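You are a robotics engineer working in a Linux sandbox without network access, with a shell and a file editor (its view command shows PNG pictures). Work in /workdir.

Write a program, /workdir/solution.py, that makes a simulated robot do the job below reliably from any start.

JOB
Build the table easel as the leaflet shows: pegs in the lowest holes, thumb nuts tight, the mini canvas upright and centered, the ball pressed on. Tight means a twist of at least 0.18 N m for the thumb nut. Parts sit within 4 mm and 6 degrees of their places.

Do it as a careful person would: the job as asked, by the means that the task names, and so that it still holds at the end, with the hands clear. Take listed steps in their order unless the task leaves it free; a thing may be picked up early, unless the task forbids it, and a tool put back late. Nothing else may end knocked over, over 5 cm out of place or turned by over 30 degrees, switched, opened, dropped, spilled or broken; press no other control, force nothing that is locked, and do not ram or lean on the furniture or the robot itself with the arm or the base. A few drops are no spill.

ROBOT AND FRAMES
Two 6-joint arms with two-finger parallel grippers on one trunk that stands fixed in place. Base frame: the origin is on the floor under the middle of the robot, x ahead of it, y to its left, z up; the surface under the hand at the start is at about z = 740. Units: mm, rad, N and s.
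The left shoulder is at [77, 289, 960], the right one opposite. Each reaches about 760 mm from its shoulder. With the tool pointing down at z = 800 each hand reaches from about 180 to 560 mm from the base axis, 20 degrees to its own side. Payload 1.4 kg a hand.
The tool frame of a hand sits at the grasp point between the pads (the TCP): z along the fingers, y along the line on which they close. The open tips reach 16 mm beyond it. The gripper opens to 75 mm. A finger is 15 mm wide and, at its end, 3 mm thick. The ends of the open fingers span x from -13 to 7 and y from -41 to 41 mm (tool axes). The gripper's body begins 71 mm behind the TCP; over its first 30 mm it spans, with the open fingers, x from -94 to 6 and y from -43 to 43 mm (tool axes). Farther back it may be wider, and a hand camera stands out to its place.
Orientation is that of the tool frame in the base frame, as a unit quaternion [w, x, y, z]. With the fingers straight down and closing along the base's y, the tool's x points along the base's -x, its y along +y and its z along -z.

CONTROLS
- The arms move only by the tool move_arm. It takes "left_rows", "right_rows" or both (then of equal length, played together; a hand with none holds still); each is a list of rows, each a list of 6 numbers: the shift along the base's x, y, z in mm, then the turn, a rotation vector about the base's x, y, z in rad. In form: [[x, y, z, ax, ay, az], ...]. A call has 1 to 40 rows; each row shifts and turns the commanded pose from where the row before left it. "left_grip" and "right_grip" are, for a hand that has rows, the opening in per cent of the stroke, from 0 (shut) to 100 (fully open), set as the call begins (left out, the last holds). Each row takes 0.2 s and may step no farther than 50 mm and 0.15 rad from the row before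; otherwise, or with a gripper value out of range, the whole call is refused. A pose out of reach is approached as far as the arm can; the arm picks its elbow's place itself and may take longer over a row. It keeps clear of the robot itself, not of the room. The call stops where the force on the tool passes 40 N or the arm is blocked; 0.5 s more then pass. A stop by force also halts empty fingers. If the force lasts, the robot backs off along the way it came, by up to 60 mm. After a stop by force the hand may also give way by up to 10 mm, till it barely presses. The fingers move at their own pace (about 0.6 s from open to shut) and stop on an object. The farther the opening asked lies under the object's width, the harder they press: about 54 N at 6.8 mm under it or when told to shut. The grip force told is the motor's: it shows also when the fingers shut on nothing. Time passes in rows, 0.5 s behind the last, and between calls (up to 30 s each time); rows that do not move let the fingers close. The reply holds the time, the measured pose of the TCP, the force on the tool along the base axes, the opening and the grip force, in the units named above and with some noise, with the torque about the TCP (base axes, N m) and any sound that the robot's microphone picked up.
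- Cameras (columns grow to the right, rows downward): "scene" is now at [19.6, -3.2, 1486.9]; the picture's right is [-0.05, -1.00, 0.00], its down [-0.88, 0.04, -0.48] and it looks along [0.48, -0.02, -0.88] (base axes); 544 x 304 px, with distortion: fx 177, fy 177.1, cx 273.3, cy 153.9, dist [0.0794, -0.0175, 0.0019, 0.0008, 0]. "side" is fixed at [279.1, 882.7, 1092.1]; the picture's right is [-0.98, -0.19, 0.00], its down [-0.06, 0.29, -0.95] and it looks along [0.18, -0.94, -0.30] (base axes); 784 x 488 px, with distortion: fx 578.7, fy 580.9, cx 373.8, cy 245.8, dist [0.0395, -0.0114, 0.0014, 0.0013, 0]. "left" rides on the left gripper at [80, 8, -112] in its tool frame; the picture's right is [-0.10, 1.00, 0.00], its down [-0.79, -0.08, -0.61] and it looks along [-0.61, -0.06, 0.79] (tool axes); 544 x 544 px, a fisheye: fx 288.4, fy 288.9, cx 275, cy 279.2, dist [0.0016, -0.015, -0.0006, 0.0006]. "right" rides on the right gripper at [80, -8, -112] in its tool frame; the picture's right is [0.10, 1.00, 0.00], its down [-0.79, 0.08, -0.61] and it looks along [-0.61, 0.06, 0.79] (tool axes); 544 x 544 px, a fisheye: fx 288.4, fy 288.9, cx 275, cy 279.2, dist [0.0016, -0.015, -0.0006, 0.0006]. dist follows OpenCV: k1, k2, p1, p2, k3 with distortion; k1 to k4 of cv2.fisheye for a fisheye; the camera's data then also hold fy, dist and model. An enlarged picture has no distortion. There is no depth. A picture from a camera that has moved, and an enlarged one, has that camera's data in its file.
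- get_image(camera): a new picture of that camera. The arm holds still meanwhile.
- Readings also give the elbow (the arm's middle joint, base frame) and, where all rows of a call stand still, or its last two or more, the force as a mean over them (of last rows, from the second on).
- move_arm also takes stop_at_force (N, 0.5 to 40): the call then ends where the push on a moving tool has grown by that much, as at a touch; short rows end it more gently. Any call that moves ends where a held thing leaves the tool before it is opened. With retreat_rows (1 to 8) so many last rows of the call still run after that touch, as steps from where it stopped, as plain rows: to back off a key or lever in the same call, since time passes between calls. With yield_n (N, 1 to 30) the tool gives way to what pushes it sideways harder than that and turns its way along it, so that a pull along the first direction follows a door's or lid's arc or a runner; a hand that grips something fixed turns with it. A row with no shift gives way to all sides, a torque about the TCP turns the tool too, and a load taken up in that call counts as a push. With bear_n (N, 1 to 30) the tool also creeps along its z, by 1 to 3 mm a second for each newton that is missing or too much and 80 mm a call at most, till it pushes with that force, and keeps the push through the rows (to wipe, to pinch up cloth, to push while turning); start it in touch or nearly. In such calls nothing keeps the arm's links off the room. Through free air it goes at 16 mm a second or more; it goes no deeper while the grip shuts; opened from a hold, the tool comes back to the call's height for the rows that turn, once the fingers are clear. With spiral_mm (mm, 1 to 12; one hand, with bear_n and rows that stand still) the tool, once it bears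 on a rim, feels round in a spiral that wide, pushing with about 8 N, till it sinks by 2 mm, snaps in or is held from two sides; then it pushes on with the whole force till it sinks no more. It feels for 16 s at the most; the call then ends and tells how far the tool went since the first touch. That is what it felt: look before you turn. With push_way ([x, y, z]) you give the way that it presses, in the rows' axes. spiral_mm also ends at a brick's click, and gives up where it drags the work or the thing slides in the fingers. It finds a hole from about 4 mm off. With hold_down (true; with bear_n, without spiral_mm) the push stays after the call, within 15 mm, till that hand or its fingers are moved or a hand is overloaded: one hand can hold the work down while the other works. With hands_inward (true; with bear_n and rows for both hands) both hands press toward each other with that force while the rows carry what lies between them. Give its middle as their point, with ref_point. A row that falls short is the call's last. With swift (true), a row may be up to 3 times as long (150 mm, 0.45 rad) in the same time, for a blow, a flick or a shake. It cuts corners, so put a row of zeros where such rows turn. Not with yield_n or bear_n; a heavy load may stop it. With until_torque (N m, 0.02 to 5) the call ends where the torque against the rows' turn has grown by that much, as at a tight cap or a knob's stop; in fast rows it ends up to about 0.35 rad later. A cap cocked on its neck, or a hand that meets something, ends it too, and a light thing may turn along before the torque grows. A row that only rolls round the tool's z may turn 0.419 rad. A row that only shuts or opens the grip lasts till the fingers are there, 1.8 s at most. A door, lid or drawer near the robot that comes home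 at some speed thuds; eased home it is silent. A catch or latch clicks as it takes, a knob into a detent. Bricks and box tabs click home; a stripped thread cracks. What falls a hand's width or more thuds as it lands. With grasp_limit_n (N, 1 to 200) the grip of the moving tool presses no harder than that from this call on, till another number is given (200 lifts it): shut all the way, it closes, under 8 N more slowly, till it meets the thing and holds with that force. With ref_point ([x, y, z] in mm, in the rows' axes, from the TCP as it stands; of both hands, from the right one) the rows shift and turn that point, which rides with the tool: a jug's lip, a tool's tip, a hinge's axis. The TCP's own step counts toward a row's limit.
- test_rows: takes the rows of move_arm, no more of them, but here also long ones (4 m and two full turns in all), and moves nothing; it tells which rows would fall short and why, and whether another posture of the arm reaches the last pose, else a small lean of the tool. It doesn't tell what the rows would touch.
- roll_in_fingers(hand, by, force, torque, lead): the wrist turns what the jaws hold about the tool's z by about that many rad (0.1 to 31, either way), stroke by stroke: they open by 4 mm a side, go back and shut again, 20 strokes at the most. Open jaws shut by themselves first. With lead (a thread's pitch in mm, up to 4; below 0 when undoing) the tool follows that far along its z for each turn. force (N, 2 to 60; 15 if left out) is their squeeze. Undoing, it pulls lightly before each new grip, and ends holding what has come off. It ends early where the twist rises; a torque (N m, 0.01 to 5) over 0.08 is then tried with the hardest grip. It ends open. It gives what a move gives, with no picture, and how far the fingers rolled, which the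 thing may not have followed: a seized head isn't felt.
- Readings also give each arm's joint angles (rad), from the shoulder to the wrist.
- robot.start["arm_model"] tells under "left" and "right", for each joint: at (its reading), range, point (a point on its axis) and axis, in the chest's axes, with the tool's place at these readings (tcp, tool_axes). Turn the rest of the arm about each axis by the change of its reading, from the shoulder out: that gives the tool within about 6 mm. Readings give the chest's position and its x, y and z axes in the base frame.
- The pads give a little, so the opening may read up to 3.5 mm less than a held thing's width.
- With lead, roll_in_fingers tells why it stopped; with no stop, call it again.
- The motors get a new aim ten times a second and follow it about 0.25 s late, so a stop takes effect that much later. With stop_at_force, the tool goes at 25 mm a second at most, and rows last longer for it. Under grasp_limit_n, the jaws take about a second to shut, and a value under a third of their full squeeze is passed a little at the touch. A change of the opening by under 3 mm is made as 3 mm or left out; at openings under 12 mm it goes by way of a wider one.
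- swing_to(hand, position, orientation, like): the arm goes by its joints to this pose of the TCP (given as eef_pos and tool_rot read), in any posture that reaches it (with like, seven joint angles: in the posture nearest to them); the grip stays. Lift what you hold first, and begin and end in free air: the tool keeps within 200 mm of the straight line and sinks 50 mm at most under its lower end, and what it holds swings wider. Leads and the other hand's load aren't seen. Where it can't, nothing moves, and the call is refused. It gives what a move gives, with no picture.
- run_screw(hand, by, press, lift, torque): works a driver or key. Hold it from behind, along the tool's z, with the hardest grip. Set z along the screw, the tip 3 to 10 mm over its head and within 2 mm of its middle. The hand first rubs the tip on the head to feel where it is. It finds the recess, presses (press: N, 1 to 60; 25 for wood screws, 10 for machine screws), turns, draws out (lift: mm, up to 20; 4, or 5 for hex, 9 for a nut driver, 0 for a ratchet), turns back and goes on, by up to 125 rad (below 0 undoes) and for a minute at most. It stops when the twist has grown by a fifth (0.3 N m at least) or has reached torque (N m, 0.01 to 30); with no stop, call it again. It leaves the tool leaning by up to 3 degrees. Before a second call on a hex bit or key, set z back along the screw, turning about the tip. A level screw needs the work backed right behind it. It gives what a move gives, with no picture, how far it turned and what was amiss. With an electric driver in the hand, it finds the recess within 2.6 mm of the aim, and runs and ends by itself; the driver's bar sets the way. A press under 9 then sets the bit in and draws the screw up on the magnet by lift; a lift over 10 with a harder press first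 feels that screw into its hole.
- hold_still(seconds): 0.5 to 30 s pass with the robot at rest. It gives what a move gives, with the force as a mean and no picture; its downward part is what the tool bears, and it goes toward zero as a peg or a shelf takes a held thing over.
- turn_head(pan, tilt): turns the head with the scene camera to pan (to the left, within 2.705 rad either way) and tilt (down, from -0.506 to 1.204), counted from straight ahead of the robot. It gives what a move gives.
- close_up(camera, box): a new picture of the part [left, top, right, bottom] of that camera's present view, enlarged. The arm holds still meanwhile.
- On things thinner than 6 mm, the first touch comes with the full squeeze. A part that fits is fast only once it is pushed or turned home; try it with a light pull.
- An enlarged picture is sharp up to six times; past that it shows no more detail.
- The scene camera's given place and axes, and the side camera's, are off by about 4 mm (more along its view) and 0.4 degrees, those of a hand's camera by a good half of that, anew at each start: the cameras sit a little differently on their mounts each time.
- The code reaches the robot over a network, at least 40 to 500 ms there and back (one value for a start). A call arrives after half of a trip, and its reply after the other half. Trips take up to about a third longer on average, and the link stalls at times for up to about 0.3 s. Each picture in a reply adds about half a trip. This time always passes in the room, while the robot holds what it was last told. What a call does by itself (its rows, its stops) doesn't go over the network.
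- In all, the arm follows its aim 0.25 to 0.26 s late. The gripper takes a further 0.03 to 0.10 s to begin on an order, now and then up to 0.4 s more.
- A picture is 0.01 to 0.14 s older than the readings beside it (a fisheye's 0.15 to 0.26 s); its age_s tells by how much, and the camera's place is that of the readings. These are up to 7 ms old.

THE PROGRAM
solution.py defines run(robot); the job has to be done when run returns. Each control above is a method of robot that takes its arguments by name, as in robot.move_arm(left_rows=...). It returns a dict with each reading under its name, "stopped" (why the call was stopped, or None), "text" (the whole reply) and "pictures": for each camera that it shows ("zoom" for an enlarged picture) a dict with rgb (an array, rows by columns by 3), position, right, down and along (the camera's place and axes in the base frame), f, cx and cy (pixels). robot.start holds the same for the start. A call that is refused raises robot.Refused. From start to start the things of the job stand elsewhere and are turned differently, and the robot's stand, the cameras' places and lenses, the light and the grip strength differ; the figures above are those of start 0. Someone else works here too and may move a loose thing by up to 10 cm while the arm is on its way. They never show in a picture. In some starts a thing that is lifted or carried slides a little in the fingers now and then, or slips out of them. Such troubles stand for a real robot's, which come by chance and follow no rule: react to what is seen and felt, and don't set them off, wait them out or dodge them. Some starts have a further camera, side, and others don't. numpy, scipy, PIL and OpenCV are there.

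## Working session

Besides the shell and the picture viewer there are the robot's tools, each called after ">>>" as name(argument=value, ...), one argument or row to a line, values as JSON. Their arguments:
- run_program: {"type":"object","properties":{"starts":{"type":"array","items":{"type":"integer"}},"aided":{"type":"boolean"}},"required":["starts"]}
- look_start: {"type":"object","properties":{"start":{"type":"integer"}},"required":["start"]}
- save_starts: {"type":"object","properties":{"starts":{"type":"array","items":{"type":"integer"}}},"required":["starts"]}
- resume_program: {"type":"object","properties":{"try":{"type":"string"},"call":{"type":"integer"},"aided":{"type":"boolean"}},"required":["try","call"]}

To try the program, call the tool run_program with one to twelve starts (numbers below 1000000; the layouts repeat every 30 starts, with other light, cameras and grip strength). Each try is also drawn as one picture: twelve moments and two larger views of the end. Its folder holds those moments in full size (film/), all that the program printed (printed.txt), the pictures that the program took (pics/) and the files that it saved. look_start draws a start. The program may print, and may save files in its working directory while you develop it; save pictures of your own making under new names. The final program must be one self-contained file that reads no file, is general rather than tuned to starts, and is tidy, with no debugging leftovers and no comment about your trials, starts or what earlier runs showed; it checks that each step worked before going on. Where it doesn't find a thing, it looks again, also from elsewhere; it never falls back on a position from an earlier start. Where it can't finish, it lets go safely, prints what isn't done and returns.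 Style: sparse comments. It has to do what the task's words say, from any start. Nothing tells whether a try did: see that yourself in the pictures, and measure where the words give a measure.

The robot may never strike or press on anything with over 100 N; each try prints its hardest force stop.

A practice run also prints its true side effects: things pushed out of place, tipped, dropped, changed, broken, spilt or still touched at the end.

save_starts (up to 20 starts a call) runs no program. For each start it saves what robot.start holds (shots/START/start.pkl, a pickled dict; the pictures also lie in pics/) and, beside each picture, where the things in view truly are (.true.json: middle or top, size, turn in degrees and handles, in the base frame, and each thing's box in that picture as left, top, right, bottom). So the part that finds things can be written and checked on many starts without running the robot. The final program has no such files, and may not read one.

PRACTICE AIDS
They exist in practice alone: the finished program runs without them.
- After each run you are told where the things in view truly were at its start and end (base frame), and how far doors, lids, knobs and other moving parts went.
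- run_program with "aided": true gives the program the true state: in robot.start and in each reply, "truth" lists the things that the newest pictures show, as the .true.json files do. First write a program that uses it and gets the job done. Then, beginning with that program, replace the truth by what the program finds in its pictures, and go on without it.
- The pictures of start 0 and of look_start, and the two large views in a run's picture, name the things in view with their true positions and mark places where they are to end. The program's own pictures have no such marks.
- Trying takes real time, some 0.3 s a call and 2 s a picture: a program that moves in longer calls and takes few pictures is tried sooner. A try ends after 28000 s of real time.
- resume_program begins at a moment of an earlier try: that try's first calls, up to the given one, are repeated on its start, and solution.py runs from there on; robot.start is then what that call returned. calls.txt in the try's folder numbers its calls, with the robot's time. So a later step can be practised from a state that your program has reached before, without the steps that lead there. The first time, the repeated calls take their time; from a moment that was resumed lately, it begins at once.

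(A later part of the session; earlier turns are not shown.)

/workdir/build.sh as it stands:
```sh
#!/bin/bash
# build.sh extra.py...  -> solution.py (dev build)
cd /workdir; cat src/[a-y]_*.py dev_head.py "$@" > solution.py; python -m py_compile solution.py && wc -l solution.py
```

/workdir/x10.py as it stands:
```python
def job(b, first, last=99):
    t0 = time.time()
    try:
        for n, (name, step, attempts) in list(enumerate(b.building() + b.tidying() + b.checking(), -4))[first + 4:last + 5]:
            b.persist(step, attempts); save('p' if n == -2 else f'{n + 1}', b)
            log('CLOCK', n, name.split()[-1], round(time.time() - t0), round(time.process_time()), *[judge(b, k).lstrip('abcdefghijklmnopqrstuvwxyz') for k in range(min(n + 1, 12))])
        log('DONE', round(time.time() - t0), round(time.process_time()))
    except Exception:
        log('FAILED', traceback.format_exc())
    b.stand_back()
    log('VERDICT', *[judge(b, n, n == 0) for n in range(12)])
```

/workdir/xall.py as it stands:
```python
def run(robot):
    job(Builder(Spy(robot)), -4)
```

```bash
cd /workdir && cat src/l_mate.py
```

```text
# ---------------------------------------------------------------- putting parts together

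RIVALS = (0, 3, 6, 9, 12)
SMALL = ("peg", "nut", "clamp", "ball")


class Fitter(Handler):
    def __init__(self, robot):
        super().__init__(robot)
        self.seated, self.fastened, self.steady = {}, set(), set()
        self.eye = self.site = self.at_seat = None

    def beam(self):
        return self.base().world() @ BEAM

    def guide(self, seat):
        """The beam's frame as the parts that carry this seat hand it on."""
        def via(kind, side=0):
            host = next(s for s in self.seated if s.kind == kind and s.side == side)
            return self.seated[host].world() @ inv(host.poses[0])

        beam = self.beam()
        if seat.kind == "peg":
            return via("upright", seat.side)
        if seat.kind == "nut":
            T = via("upright", seat.side)
            to_hole = apply(inv(T) @ via("rail"), seat.lead) - seat.lead
            return T @ shift(*to_hole - np.clip(to_hole, -0.6, 0.6) * (1, 1, 0))
        if seat.kind in ("ledge", "rail"):
            z = seat.lead[2] + seat.mouths[0]
            a, b = (apply(via("upright", i), (x, 0, z)) for i, x in enumerate((-SOCKET_X, SOCKET_X)))
            up, splay = unit((a + b) / 2 - beam[:3, 3]), norm(b - a) / 2 - SOCKET_X
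            return frame((a + b) / 2 - z * up, up, np.cross(up, b - a)) @ shift(np.sign(seat.lead[0]) * splay)
        if seat.kind == "mast":
            return frame(beam[:3, 3], apply(via("rail"), (0, 0, 135)) - beam[:3, 3], beam[:3, 1])
        if seat.kind == "canvas":
            return beam @ shift(*(apply(inv(beam) @ via("ledge"), seat.lead) - seat.lead) * (0.5, 1, 1))
        return beam if seat.kind == "upright" else via("mast")

    def way_out(self, seat):
        return self.guide(seat)[:3, :3] @ seat.out

    def tool_at(self, arm, seat, P, height, aside=np.zeros(3)):
        return self.guide(seat) @ moved(P, seat.out * height + aside) @ inv(arm.held.local())

    def offset(self, thing, seat, P):
        """How far the part's leading point is from its seat, and the part's turn, in the beam's axes."""
        now = inv(self.guide(seat)) @ thing.world() @ inv(P)
        return np.r_[apply(now, seat.lead) - seat.lead, rotvec(now[:3, :3])]

    def height(self, seat):
        return self.offset(self.seated[seat], seat, seat.poses[0])[:3] @ seat.out

    def settle(self, seat, height=None, reach=0):
        """Hangs a seated part on the base with the play of its joint; a given height is only a guess."""
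        thing, base, P = self.seated[seat], self.base(), seat.poses[0]
        play, seen = np.array(seat.play, float), inv(base.world()) @ thing.world()
        if height is not None:
            play[2] = 3
        if seat.kind == "canvas":
            P, play[0] = moved(P, self.offset(thing, seat, P)[0] * EX), max(play[0], reach / 3)
        thing.put(inv(base.world()) @ self.guide(seat) @ moved(P, seat.out * (height or 0)), base)
        thing.loosen(play, apply(inv(P), seat.lead)).start_at(seen)
        thing.x[2] *= height is None

    def find_vantage(self, eye, space, spot, line_of_sight, groups, screens, limbs, span):
        """Brings a hand's camera to where it sees each group of parts around a spot, across a line of sight."""
        q = self.viewpoints(eye, spot, 4000, 190, 330, 0.5)
        if not len(q):
            return False
        C = eye.links(q)[2] @ eye.lens.T
        rays = spot - C[:, :3, 3]
        far = norm(rays, axis=1)
        merit = norm(np.cross(rays, line_of_sight), axis=1) / far - far / 600 - 0.05 * np.abs(q - eye.q).max(1)
        order = np.argsort(-merit)[:400]
        order = order[space.gaps(q[order]) > 28][:60]
        marks = [np.vstack([apply(T, CLOUDS[kind]) for kind, T in group]) for group in groups]
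        marks = [m[np.argsort(np.maximum(norm(m - spot, axis=1), 2 * span * self.rng.uniform(size=len(m))))[:50]]
                 for m in marks]
        for i in order:
            own_fingers = Node(C[i] @ inv(eye.lens.T), shape=eye.fingers.shape)
            shares = [seen_share(C[i], m, screens + [own_fingers], limbs) for m in marks]
            merit[i] += 4 * min(0.4, *shares) + sum(shares) / 2
        for i in sorted(order, key=lambda i: -merit[i])[:4]:
            corners = self.space(eye).route(q[i], 22, 150)
            if corners:
                eye.follow(corners)
                log("eye", len(q), len(order), round(merit[i], 2), round(far[i]), rays[i] / far[i], line_of_sight)
                return True
        return False

    def easel(self):
        return [self.base(), *self.seated.values()]

    def post_eye(self, arm, seat, P, height):
        """Lets the other hand's camera watch the joint from aside."""
        eye, thing = self.other(arm), arm.held
        spot = apply(self.guide(seat), seat.lead + seat.out * height)
        tools = np.array([self.tool_at(arm, seat, P, h) for h in np.linspace(0, seat.travel + 20, 4)])
        at_work = self.tool_at(arm, seat, P, height + 4)
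        stand_ins = [Node(T @ thing.local(), shape=thing.shape) for T in (*tools, at_work)]
        others = [t for t in self.things if t is not thing]
        space = Space(eye, arm, others + stand_ins + self.fixtures, eye.gap, other_q=arm.joints(tools)[0])
        groups = [[(thing.kind, stand_ins[-1].T)], [(t.kind, t.world()) for t in self.easel()]]
        screens = others + stand_ins[-1:] + [Node(at_work, shape=s) for s in (arm.fingers.shape, HAND_BODY)]
        limbs = limb_balls(arm, *arm.links(arm.joints(at_work[None])[0])[:2])[0]
        line_of_sight = unit(spot - (at_work @ arm.lens.T)[:3, 3])
        found = self.find_vantage(eye, space, spot, line_of_sight, groups, screens, limbs, seat.span)
        self.eye = eye if found else None

    def dismiss_eye(self):
        if self.eye:
            self.park(self.eye)
        self.eye = None

    def watch(self, arm, seat, thing, height, reach, rivals=(), support=0.45):
        """Measures the part against the easel with the hands' cameras; rivals are other heights that it may be at."""
        def refit(guess):
            self.settle(seat, guess)
            return self.fit(views, targets, 3, 2)

        spot, arms = apply(self.guide(seat), seat.lead + seat.out * height), [a for a in (arm, self.eye) if a]
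        wanted = np.r_[spot + max(62, seat.span + 5) * OCTAHEDRON, middle(thing) + max(20, seat.span) * OCTAHEDRON]
        details = [spot + x * self.beam()[:3, 0] + 45 * OCTAHEDRON for x in seat.details]
        views, base = [a.snap(points) for a in arms for points in (wanted, *details)], self.base()
        before = [(t, t.local()) for t in (thing, *self.easel())]
        base.put(base.local(), play=lying_play(base.local(), reach / 3, reach / 6))
        for s, t in self.seated.items():
            if s in self.steady:
                t.loosen()
            else:
                self.settle(s, *((self.height(s), reach) if t is thing else ()))
        if thing is arm.held:
            self.hold(arm, thing.local(), reach / 6, reach / 2 if seat.kind == "canvas" and self.eye else 0)
        targets = list(dict.fromkeys([thing, *self.easel()]))
        fit = self.fit(views, targets, reach)
        if rivals:
            guesses = [self.height(seat)] + [h for h in rivals if abs(h - self.height(seat)) > 2]
            likeness = [refit(h).likeness(thing) + 0.04 * (h == guesses[0]) for h in guesses]
            log("   rivals", np.array(guesses), np.array(likeness))
            fit = refit(guesses[np.argmax(likeness)])
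        good = fit.quality(thing) > 0.4 and max(fit.quality(t) for t in targets if t is not thing) > 0.5
        good = good and fit.support(thing) > support
        log("   watch", seat.kind, round(fit.support(thing), 2), [(t.kind, round(float(fit.quality(t)), 2)) for t in targets], [a.tool.play @ a.tool.x / MM_DEG for a in arms])
        show(fit, views)
        if good:
            for t in targets:
                if t.x.size:
                    fit.keep(t)
            for a in arms:
                a.learn(fit, False)
            return fit.quality(thing)
        for node in fit.nodes:
            node.x[:] = 0
        for t, T in before:
            t.put(T, t.parent)
        return 0.0

    def sight(self, arm, seat, P, height, reach=5.0, aside=0):
        """How far the held part is beside its way in, and how far out from its seat."""
        if not holds(arm):
            raise Trouble(f"the {seat.kind} has slipped")
        watch = partial(self.watch, arm, seat, arm.held, height)
        if not (watch(reach) or watch(3 * reach, support=0)):
            raise Trouble(f"the {seat.kind} can't be made out at the easel")
        d = self.offset(arm.held, seat, P)
        log(" sight", d / MM_DEG, "at", height, arm.force)
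        out = d[:3] @ seat.out
        swing = SOCKET_X * abs(d[5]) if seat.kind == "ledge" else 0
        return norm(d[:3] - out * seat.out - aside) + swing, out

    def stir(self, arm, seat, P, height, aside, radius):
        """Circles the hand while it presses the part toward that height."""
        u, v = np.eye(3)[seat.out == 0]
        spiral = [math.sin(a / 4) * (math.cos(a) * u + math.sin(a) * v) for a in np.linspace(0, 4 * math.pi, 23)]
        arm.trace([self.tool_at(arm, seat, P, height, aside + radius * p) for p in spiral], trust=0)

    def stages(self, arm, seat, P):
        """The leading points that go in one after the other; the rail comes tilted and meets one stud at a time."""
        def tilted(x, angle):
            end = copy.copy(seat)
            end.lead, end.side, end.details = seat.lead + x * EX, int(x > 0), (0,)
            return end, shift(*end.lead) @ turn(EY, angle) @ shift(*-end.lead) @ P

        if seat.kind != "rail":
            return [(seat, P)]
        ways = [[tilted(x, k * 5 * DEG) for x in (k * SOCKET_X, -k * SOCKET_X)] for k in (-1, 1)]
        return max(ways, key=lambda way: arm.joints(self.tool_at(arm, *way[0], seat.travel))[1])

    def size_up(self, arm, seat, P):
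        """Holds the rail aside, so that the camera above it sees the studs; they stay so till they are touched."""
        runs = np.array([[self.tool_at(arm, seat, P, seat.travel + 17, y * s * EY) for s in (0, 0.5, 1)]
                         for y in (-55, 55)])
        q, room = arm.joints(runs)
        clear = np.minimum(200 * room, self.space(arm).gaps(q.reshape(-1, 6)).reshape(room.shape))[:, 1:].min(1)
        log("SIZE UP", clear)
        if clear.max() > 6:
            arm.slide(runs[clear.argmax(), 2])
            self.sight(arm, seat, P, seat.mouths[0])
            self.steady = set(self.seated)
            arm.slide(runs[0, 0])

    def enter(self, arm, seat, P, mouth, aside):
        """Lines the leading point up just before a mouth, moves on, and tells whether it went in."""
        arm.slide(self.tool_at(arm, seat, P, mouth + 4.5, aside), 5, 1, trust=0.6, stop_at_force=22)
        for height in (3, 2.2, 1.5):
            if self.sight(arm, seat, P, mouth, 5, aside)[0] < seat.capture * (1.2 - height / 5):
                break
            arm.slide(self.tool_at(arm, seat, P, mouth + height, aside), 5, 1, trust=0.6)
        self.steady.discard(SEATS[seat.side])
        arm.slide(self.tool_at(arm, seat, P, mouth - 4, aside), 3, 1, trust=0.5, pushing=self.way_out(seat))
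        if self.sight(arm, seat, P, mouth, 7)[1] < mouth - 2:
            return True
        log("STIR")
        self.stir(arm, seat, P, mouth - 5, aside, seat.capture + 1.5)
        return self.sight(arm, seat, P, mouth, 7)[1] < mouth - 2

    def thread(self, arm, seat, P, mouth):
        """Gets the held part's leading end into a mouth; the run-up takes the slack out of the joints."""
        stages = self.stages(arm, seat, P)
        for attempt in range(5):
            aside = rot(seat.out * 2.1 * attempt) @ EX * 0.9 * seat.capture * (attempt > 1)
            if seat.kind == "canvas":
                aside = (0, 2, -2, 4, -4)[attempt] * EY
            if seat.kind == "rail":
                self.size_up(arm, seat, P)
            for height in (12, 8):
                arm.slide(self.tool_at(arm, *stages[0], mouth + height, aside), 5, 1, trust=0.6, stop_at_force=22)
                if arm.stopped and self.sight(arm, *stages[0], mouth, 7)[1] > mouth + height + 10:
                    raise Trouble(f"the {seat.kind} sticks on its way")
            entered = all(self.enter(arm, *stage, mouth, aside) for stage in stages)
            self.steady.clear()
            if entered:
                return
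            log("MISS")
            if self.offset(arm.held, seat, P)[:3] @ seat.out > mouth + 8:
                break
            arm.slide(self.tool_at(arm, *stages[0], mouth + 17), 5, 0, trust=0)
        raise Trouble(f"the {seat.kind} doesn't go in")

    def send_home(self, arm, seat, P):
        """Pushes the part in by short steps that keep the hand on its line, and stirs it where it jams."""
        way, d = self.way_out(seat), self.offset(arm.held, seat, P)[:3]
        out = d @ seat.out
        aside = (d - out * seat.out) * (seat.play[0] < 0.5)
        for height in np.linspace(out, -1.5, int(np.clip(out / 5, 0, 5)) + 2)[1:]:
            arm.slide(self.tool_at(arm, seat, P, height, aside), 4, 1, trust=0.6, pushing=way, stop_at_force=22)
            if arm.stopped:
                break
        for beyond in (3, 5, 7):
            if self.sight(arm, seat, P, seat.tell, 7)[1] > HIGHEST[seat.kind] - 0.4:
                log("JAM")
                self.stir(arm, seat, P, -beyond, aside, beyond / 2 + 0.5)
            elif seat.kind == "canvas" and abs(self.offset(arm.held, seat, P)[0]) > 0.9:
                arm.slide(self.tool_at(arm, seat, P, 0), 3, trust=0.6, pushing=way)
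            else:
                return

    def find_seated(self, arm, seat, rivals=()):
        thing = self.seated[seat]
        watch = partial(self.watch, arm, seat, thing, seat.tell, rivals=rivals)
        if not (watch(6) or watch(16, support=0)):
            thing.doubted = True
            raise Trouble(f"the {thing.kind} isn't to be seen in its place")
        log(" seated", self.offset(thing, seat, seat.poses[0]) / MM_DEG)

    def inspect(self, seat):
        """Looks at a seated part from aside, with whichever hand gets a good view."""
        thing, spot = self.seated[seat], apply(self.guide(seat), seat.lead + seat.tell * seat.out)
        groups = [[(thing.kind, thing.world())], [(t.kind, t.world()) for t in self.easel() if t is not thing]]
        for arm in sorted(self.arms, key=lambda a: norm(a.T[:3, 3] - spot)):
            self.park(self.other(arm))
            if self.find_vantage(arm, self.space(arm), spot, self.way_out(seat), groups, self.things, np.zeros((0, 3)),
                                 seat.span):
                watch = partial(self.watch, arm, seat, thing, seat.tell, rivals=RIVALS)
                if max(watch(12) or seat.kind == "canvas" and watch(36), watch(5)) > 0.6:
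                    log(" inspected", seat.kind, self.offset(thing, seat, seat.poses[0]) / MM_DEG)
                    return True
        return False

    def release(self, arm, seat, P):
        thing = arm.held
        self.let_go(arm, self.base())
        thing.put(thing.local() @ inv(P) @ seat.poses[0], self.base())
        self.seated[seat] = thing

    def grip_table(self, seat, thing, rough):
        """The part's grips, and for each arm what they cost at the seat, with the pose to seat it in."""
        coming, shut, width, dislike = grips_for(thing, rough)
        first, which = distinct(np.c_[shut.reshape(-1, 16), width])
        for arm in self.arms:
            cost, goals = self.seat_costs(arm, seat, thing, shut[first], width[first], self.beam())
            yield arm, coming, shut, width, cost[which] + dislike, goals[which]

    def racked(self, thing):
        return thing.kind == "canvas" and norm(thing.world()[:3, 3] - self.of_kind("holder")[0].world()[:3, 3]) < 30

    def direct_plan(self, seat, thing):
        plans = []
        for arm, coming, shut, width, cost, goals in self.grip_table(seat, thing, self.racked(thing)):
            cost = self.pick_costs(arm, thing, coming, opening(coming, shut, width), cost)
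            i = cost.argmin()
            plans.append(Plan(cost[i], arm, coming[i], shut[i], width[i], goals[i]))
        return min(plans, key=lambda p: p.cost)

    def staged_plan(self, seat, thing, rest=None, short=np.eye(4)):
        """Moves the part to a spot from which it can be seated, as it lies or to just short of another rest."""
        spots, crowding = self.spots(thing, rest)
        onward = np.full(len(spots), NEVER)
        lying = thing if rest is None else new_thing(thing.kind, rest)
        for arm, coming, _, width, cost, _ in self.grip_table(seat, lying, False):
            g = np.argsort(cost)[:30]
            total = cost[g] + self.reach_cost(arm, self.approach(spots[:, None] @ coming[g]))
            s = np.argsort(total.min(1))[:120]
            best = g[total[s].argmin(1)]
            bodies = [t for t in self.things if t is not thing] + self.fixtures
            room = self.room_cost(arm, self.approach(spots[s] @ coming[best]), np.minimum(75, width[best] + 15), bodies)
            onward[s] = np.minimum(onward[s], total[s].min(1) + room)
        good = np.argsort(onward + crowding)[:60]
        return self.transfer_plan(thing, spots[good] @ short, (onward + crowding)[good])

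    def tumble_plans(self, seat, thing):
        """Plans that lay a fallen part on another side; the hand can't turn quite so far, so it tips the last bit."""
        T = thing.world()
        for axis in np.unique([y for _, y, _, _ in GRIPS[thing.kind] if abs(T[2, :3] @ y) < 0.14], axis=0):
            for k in (-1, 1):
                rest, landing = (on_table(thing.kind, T @ turn(axis, k * a * DEG)) for a in (90, 77.5))
                if apply(rest, thing.shape.centre)[2] < TABLE + 32:
                    yield self.staged_plan(seat, thing, rest, inv(rest) @ landing)

    def loose(self, kind):
        return [t for t in self.of_kind(kind) if t.parent is None]

    def fetch(self, seat):
        """Takes a part for the seat in a grip that can seat it, laying it elsewhere first if need be."""
        for moves in range(4):
            loose = self.loose(seat.kind)
            if not loose:
                raise Trouble(f"the {seat.kind} can't be found")
            for thing in loose:
                if thing.fallen and thing.kind in SMALL:
                    self.examine(thing)
            plan, thing = min(((self.direct_plan(seat, t), t) for t in loose), key=lambda p: p[0].cost)
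            log("DIRECT", seat.kind, plan.arm.hand, round(plan.cost, 2), plan.shut[:3].round(2).tolist())
            if plan.cost > 4 + 3 * moves and not self.racked(thing):
                staged = [(p, t) for t in loose for p in [self.staged_plan(seat, t)] if p]
                tumbling = not staged and plan.cost >= NEVER and seat.kind in SMALL
                if tumbling:
                    staged = [(p, t) for t in loose for p in self.tumble_plans(seat, t) if p]
                first, part = min(staged, key=lambda p: p[0].cost, default=(None, None))
                log("STAGED", tumbling, first and (first.arm.hand, round(first.cost, 2), first.goal[:3, 3]))
                if first and first.cost + 2 + 3 * moves < plan.cost:
                    self.pick(part, first)
                    self.put_down(first.arm, first.goal)
                    if tumbling:
                        self.mistrust(part)
                    continue
            if plan.cost < NEVER:
                self.pick(thing, plan)
                return plan.arm
            if self.racked(thing):
                break
            if not self.bring_near():
                self.clear_away(thing)
        raise Trouble(f"no grip gets the {seat.kind} to its place")


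def seen_share(C, points, bodies, limbs):
    """The share of the points that a camera at C has in plain view."""
    own = apply(inv(C), points)
    depth = norm(own, axis=1)
    rays, balls = own / depth[:, None], apply(inv(C), limbs)
    along = np.clip(rays @ balls.T, 0, depth[:, None])
    hidden = (norm(rays[:, None] * along[..., None] - balls, axis=-1) < LIMB_RADII[:len(limbs)]).any(1)
    return ((first_hit(bodies, C, rays)[0] > depth - 2) & ~hidden & (rays[:, 2] > 0.65)).mean()
```

```bash
cd /workdir && cat src/n_build.py src/l_nut.py
```

```text
# ---------------------------------------------------------------- the job

# How far a nut or the ball may stand out before it is made fast.
HIGHEST_LOOSE = dict(nut=8.5, ball=4.5)


class Builder(Planner):
    def get_ready(self):
        for arm in self.arms:
            self.aim_camera(arm)
            arm.follow([PARKED])

    def get_bearings(self):
        for arm in self.arms:
            arm.forget()
            self.park(arm)
        self.first_survey()
        self.base().loosen()
        for arm in self.arms:
            self.calibrate(arm)
        self.align_head()

    def line_up(self, arm, seat):
        """Brings the held part before its seat and returns the pose to seat it in."""
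        thing = arm.held
        for _ in range(3):
            cost, P = self.seat_costs(arm, seat, thing, inv(thing.local())[None], np.array([arm.gap]),
                                      self.guide(seat), -2.5)
            log("line up", cost)
            if cost[0] >= NEVER:
                raise Trouble(f"the {thing.kind} is held badly")
            before = thing.local()
            self.go(arm, arm.joints(self.tool_at(arm, seat, P[0], seat.travel + 18))[0])
            self.check_hold(arm)
            slid = gap_between(before, thing.local())
            if norm(slid[:3]) + 100 * norm(slid[3:]) < 8:
                break
        return P[0]

    def lead_in(self, arm, seat, P, mouths):
        self.at_seat = seat, P
        for mouth in mouths:
            self.thread(arm, seat, P, mouth)
        if seat.kind in HIGHEST_LOOSE:
            arm.slide(self.tool_at(arm, seat, P, 3 if seat.kind == "nut" else 0), 3, trust=0)
        else:
            self.send_home(arm, seat, P)
        self.release(arm, seat, P)
        self.withdraw(arm)
        self.at_seat = None
        self.find_seated(arm, seat, RIVALS)
        self.dismiss_eye()

    def insert(self, seat):
        arm = next((a for a in self.arms if a.held), None) or self.fetch(seat)
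        P = self.line_up(arm, seat)
        self.post_eye(arm, seat, P, seat.mouths[0])
        self.sight(arm, seat, P, seat.mouths[0], 14 if seat.kind == "canvas" else 8)
        save(f"{SEATS.index(seat)}h{self.robot.calls}", self, P=P)
        self.lead_in(arm, seat, P, seat.mouths)

    def reseat(self, seat, afresh):
        """Takes hold of a part that doesn't sit as it should and works it home, if need be from the start."""
        thing, P = self.seated[seat], seat.poses[0]
        plan = self.direct_plan(seat, thing)
        arm = plan.arm
        log("RESEAT", seat.kind, arm.hand, plan.cost, afresh)
        if plan.cost >= NEVER:
            raise Trouble(f"the {seat.kind} can't be taken hold of again")
        self.park(self.other(arm))
        self.go(arm, arm.joints(self.approach(thing.world() @ plan.shut)[2])[0], plan.gap)
        for step in (1, 0):
            self.find_seated(arm, seat)
            arm.slide(self.approach(thing.world() @ plan.shut)[step], 6, trust=0.4)
        self.close_on(thing, plan)
        del self.seated[seat]
        self.at_seat = seat, P
        self.post_eye(arm, seat, P, 10)
        out = self.sight(arm, seat, P, seat.tell, 8)[1]
        mouths = [m for m in seat.mouths if m < out + 2 or afresh and m == seat.mouths[-1]]
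        self.lead_in(arm, seat, P, [] if self.covered(seat) else mouths)

    def covered(self, seat):
        return any(s in self.seated and s.kind != seat.kind for s in SEATS[SEATS.index(seat):])

    def astray(self, seat):
        d = self.offset(self.seated[seat], seat, seat.poses[0])
        if seat.kind == "canvas":
            return abs(d[0]) > 2 or abs(d[1]) > 4 or norm(d[3:]) > 5 * DEG
        return norm(np.cross(d[:3], seat.out)) > 5 or norm(np.cross(d[3:], seat.out)) > 7 * DEG

    def sits_well(self, seat):
        loose = seat.kind in HIGHEST_LOOSE and seat not in self.fastened
        return self.height(seat) < (HIGHEST_LOOSE if loose else HIGHEST)[seat.kind] and not self.astray(seat)

    def adopt(self, seat):
        """Looks whether a part that is lost or in doubt is in its place."""
        if seat not in self.seated:
            thing = new_thing(seat.kind, self.guide(seat) @ seat.poses[0])
            self.seated[seat] = thing.put(inv(self.base().world()) @ thing.T, self.base())
            self.things.append(thing)
        self.seated[seat].doubted = False
        if not self.inspect(seat):
            self.mistrust(self.seated[seat])
            self.things.remove(self.seated.pop(seat))
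            self.survey()

    def install(self, seat):
        lost = seat not in self.seated and not self.loose(seat.kind) and not any(a.held for a in self.arms)
        if lost or seat in self.seated and self.seated[seat].doubted:
            self.adopt(seat)
        if seat not in self.seated:
            if seat.kind == "canvas":
                self.clear(self.lane())
            self.insert(seat)
        self.put_right(seat)
        if seat.kind in HIGHEST_LOOSE and seat not in self.fastened:
            (self.tighten if seat.kind == "nut" else self.press)(seat)

    def put_right(self, seat):
        for attempt in range(3):
            if seat.kind == "canvas" or not self.sits_well(seat):
                self.inspect(seat)
            if self.sits_well(seat):
                return
            if seat in self.fastened:
                self.fastened.remove(seat)
            else:
                self.reseat(seat, attempt > 0 or seat.kind != "canvas" and self.astray(seat))
        if not self.sits_well(seat):
            raise Trouble(f"the {seat.kind} doesn't sit in its place")

    def check(self, seat):
        if seat in self.seated and not self.inspect(seat):
            raise Trouble(f"the {seat.kind} can't be made out in its place")
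        self.install(seat)

    def lay_down(self, arm):
        thing = arm.held
        rest = min(resting(thing.kind), key=lambda T: -T[2, :3] @ thing.taken_from[2, :3])
        spots, cost = self.spots(thing, rest if thing.kind == "canvas" else thing.taken_from)
        runs = self.approach(spots @ inv(thing.local()))
        cost = cost + self.reach_cost(arm, runs)
        best = np.argsort(cost)[:60]
        bodies = [t for t in self.things if t is not thing] + self.fixtures
        cost = cost[best] + self.room_cost(arm, runs[best], np.full(len(best), min(75, arm.gap + 13)), bodies)
        self.put_down(arm, spots[best[cost.argmin()]])
        self.mistrust(thing)

    def back_out(self, arm, seat, P):
        """Draws the held part off the easel; leaves it there if it bears other parts or doesn't come."""
        way, out = self.way_out(seat), self.offset(arm.held, seat, P)[:3] @ seat.out
        if not self.covered(seat):
            arm.slide(moved(arm.T, way * max(0, seat.travel + 10 - out)), 5, stop_at_force=18)
        if self.covered(seat) or self.offset(arm.held, seat, P)[:3] @ seat.out < seat.mouths[0] - 3:
            self.release(arm, seat, P)
            self.seated[seat].doubted = True

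    def free_hands(self, keep=()):
        """Draws the hands back from the work and lays down what they hold, save the kinds to keep."""
        for arm in sorted(self.arms, key=lambda a: a.held is None):
            if arm.held and arm.gap < 2:
                self.mistrust(arm.held)
                self.things.remove(arm.held)
                arm.held = None
            if arm.held is None and arm.gap < KNOB_GAP - 2:
                arm.set_gap(KNOB_GAP)
            if arm.held and self.at_seat:
                self.back_out(arm, *self.at_seat)
            self.withdraw(arm)
        self.eye = self.at_seat = None
        self.steady.clear()
        for arm in self.arms:
            if arm.held and arm.held.kind not in keep:
                self.park(self.other(arm))
                self.lay_down(arm)

    def persist(self, step, attempts):
        for attempt in range(attempts):
            try:
                if attempt and self.aligned:
                    self.free_hands(["canvas"] * (attempt % 3 > 0))
                    self.survey()
                return step()
            except (Trouble, ValueError, self.robot.Refused) as trouble:
                log("TROUBLE", trouble, "" if isinstance(trouble, Trouble) else traceback.format_exc())
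                save(f"t{self.robot.calls}", self)
                if attempt == attempts - 1:
                    raise

    def work(self, steps):
        """Takes the steps in turn, each with its number of attempts, and returns the names of those left undone."""
        for i, (name, step, attempts) in enumerate(steps):
            try:
                self.persist(step, attempts)
            except Exception as trouble:
                print(f"Stopped while {name}: {trouble}.")
                self.stand_back()
                return [name for name, _, _ in steps[i:]]
        return []

    def building(self):
        return ([("getting ready", self.get_ready, 1), ("taking bearings", self.get_bearings, 6),
                 ("finding the parts", self.survey, 2), ("setting the base down", self.make_site, 8)]
                + [(f"fitting the {s.kind}", partial(self.install, s), 8) for s in SEATS])

    def tidying(self):
        return [("putting the canvas holder back", self.restore_holder, 4)]

    def checking(self):
        return [(f"checking the {s.kind}", partial(self.check, s), 3) for s in SEATS[-3:]]

    def stand_back(self):
        for step in (self.free_hands, *(partial(self.drop_gently, arm) for arm in self.arms),
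                     *(partial(self.park, arm) for arm in self.arms)):
            try:
                step()
            except Exception as trouble:
                print(f"While standing back: {trouble}")

    def drop_gently(self, arm):
        """Lowers what is still held till it rests on something, and lets go."""
        if arm.held:
            arm.slide(moved(arm.T, (TABLE - apply(arm.held.world(), arm.held.shape.verts)[:, 2].min()) * EZ), 5,
                      stop_at_force=8)
            self.let_go(arm)
            self.withdraw(arm)


def run(robot):
    builder = Builder(robot)
    unbuilt = builder.work(builder.building())
    untidy = builder.work(builder.tidying())
    undone = (unbuilt or builder.work(builder.checking())) + untidy
    builder.stand_back()
    print(f"Not done: {', '.join(undone)}." if undone else "The easel is built.")


# ---------------------------------------------------------------- the thumb nuts and the ball

NOTCH = 7.5 * DEG
KNOB_PITCHES = np.arange(-6, 7) * NOTCH
KNOB_GRIPS = np.array([frame((0, 0, 13), rot(EY * a) @ -EZ, EY) @ shift(z=-PAD) for a in KNOB_PITCHES])
KNOB_GAP, TWIST = 37.0, 0.28


class Fastener(Fitter):
    def knob_frame(self, seat):
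        return pose(self.seated[seat].world()[:3, 3], self.beam()[:3, :3])

    def stroke_plan(self, seat, wanted):
        """The arm, the grip and the angle of the longest stroke round a knob's axis, up to the notches wanted."""
        grips = np.array([turn(EZ, -a * NOTCH) for a in range(48)]) @ KNOB_GRIPS[:, None]
        T = self.knob_frame(seat) @ grips
        runs = np.stack([T, T @ shift(z=-30)], 2)
        bodies = [t for t in self.things if t is not self.seated[seat]] + self.fixtures
        plans = []
        for arm in self.arms:
            q, room = arm.joints(runs)
            ok = (room > (0.12, 0.05)).all(-1) & (np.abs(q - np.roll(q, 1, 1)).max((2, 3)) < 0.35)
            ok[ok] = self.room_cost(arm, runs[ok], np.full(ok.sum(), KNOB_GAP + 3), bodies) < 3
            notches = np.cumprod([np.roll(ok, -k, 1) for k in range(wanted + 1)], 0).sum(0) - 1
            merit = notches - 2 * np.abs(KNOB_PITCHES + 2 * NOTCH)[:, None] + np.clip(room[..., 0], 0, 0.5)
            best = np.unravel_index(merit.argmax(), merit.shape)
            plans.append((merit[best], arm, grips[best], notches[best] * NOTCH))
        return max(plans, key=lambda p: p[0])[1:]

    def straddle(self, seat, wanted):
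        """Sets open fingers round a knob that has been put on."""
        arm, grip, span = self.stroke_plan(seat, wanted)
        log("STROKE", arm.hand, span / DEG)
        if span < min(2, wanted - 1) * NOTCH:
            raise Trouble(f"no hand can work the {seat.kind}")
        self.park(self.other(arm))
        self.go(arm, arm.joints(self.knob_frame(seat) @ grip @ shift(z=-30))[0], KNOB_GAP + 3)
        for back in (12, 0):
            self.find_seated(arm, seat)
            arm.slide(self.knob_frame(seat) @ grip @ shift(z=-back), 6, trust=0.4)
        return arm, grip, span

    def wind(self, arm, seat, grip, angle, pace=NOTCH, **options):
        """Swings the hand round the stud to that angle from the start of its stroke."""
        W = self.knob_frame(seat) @ shift(z=-1)
        now = 1.5 - wrap(yaw_of(inv(W) @ arm.T @ inv(grip)) + 1.5)
        angles = np.linspace(now, angle, int(abs(angle - now) / pace) + 2)[1:]
        return arm.trace([W @ turn(EZ, -a) @ grip for a in angles], 1, 3, **options)

    def tighten(self, seat):
        """Runs the nut down in long strokes, then makes it tight in a slow one that stops at the twist."""
        arm, grip, span = self.straddle(seat, 21)
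        turned, unseen, snug = 0.0, 0.0, False
        while turned < 60:
            angle, pace, stop = (min(span, 26 * DEG), 1.5 * DEG, TWIST) if snug else (span, NOTCH, TWIST / 2)
            reply = self.wind(arm, seat, grip, angle, pace, gap=0, trust=0, until_torque=stop)
            twist = np.dot(reply[arm.hand + "_wrist_torque"], self.beam()[:3, 2])
            met, gripped = "torque" in (arm.stopped or ""), 21 < arm.gap < 28
            log("  stroke", snug, met, round(twist, 2), arm.gap, arm.force)
            if not gripped or arm.stopped and not met:
                self.seated[seat].doubted = True
                raise Trouble("the fingers lost the nut")
            tight, snug = snug and (met or twist > TWIST + 0.04), met or twist > 0.2
            self.wind(arm, seat, grip, 0, gap=KNOB_GAP, trust=0.3)
            turned, unseen = turned + angle, unseen + angle
            if unseen > 7 or snug:
                unseen = 0.0
                self.find_seated(arm, seat, RIVALS[:3] if tight else ())
                if tight and self.height(seat) < 2.2:
                    self.fastened.add(seat)
                    return self.withdraw(arm)
        raise Trouble("the nut doesn't get tight")

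    def press(self, seat):
        """Pushes the ball till it snaps on, keeping the hand on the mast's line as the arm bends."""
        arm, grip, _ = self.straddle(seat, 1)
        for most in (18, 26, 33):
            arm.set_gap(0)
            T, way, depth, snapped = arm.T, self.way_out(seat), 0, False
            while 21 < arm.gap < 28 and depth < 50 and not (snapped or arm.stopped or arm.force @ way > most):
                depth += 2
                snapped = "snap" in arm.trace([moved(T, -way * depth)], trust=0.8, pushing=way)["text"]
                log("  press", depth, arm.force, snapped)
            if not arm.stopped:
                arm.trace(line(moved(T, -way * depth), moved(T, -way), 5), trust=0)
            arm.set_gap(KNOB_GAP)
            if snapped:
                self.fastened.add(seat)
                self.straighten(arm, seat, grip)
                return self.withdraw(arm)
            self.find_seated(arm, seat)
            arm.slide(T, 3, trust=1)
        self.seated[seat].doubted = True
        raise Trouble("the ball doesn't snap on")

    def straighten(self, arm, seat, grip):
        """Draws the frame forward by the ball, held lightly, and eases it back, so that it sags less in its sockets."""
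        self.find_seated(arm, seat)
        arm.slide(self.knob_frame(seat) @ grip, 6, trust=0.4)
        way, back = self.way_out(seat), self.beam()[:3, 1]
        lean = apply(self.guide(seat), seat.lead) - apply(self.beam(), seat.lead)
        upright = moved(arm.T, (lean @ way) * way - lean)
        log("  LEAN", self.beam()[:3, :3].T @ lean)
        try:
            arm.play([STILL] * 8, 0, grasp_limit_n=6)
            for forward in (15, 1):
                arm.slide(moved(upright, -forward * back), 2, trust=0)
                log("  drawn", self.beam()[:3, :3].T @ (arm.T - upright)[:3, 3], arm.gap, arm.force)
        finally:
            arm.set_gap(KNOB_GAP, grasp_limit_n=200)
```

```bash
cd /workdir && ./build.sh x10.py xall.py && cp -r src old/src_062
```

```text
3030 solution.py
```

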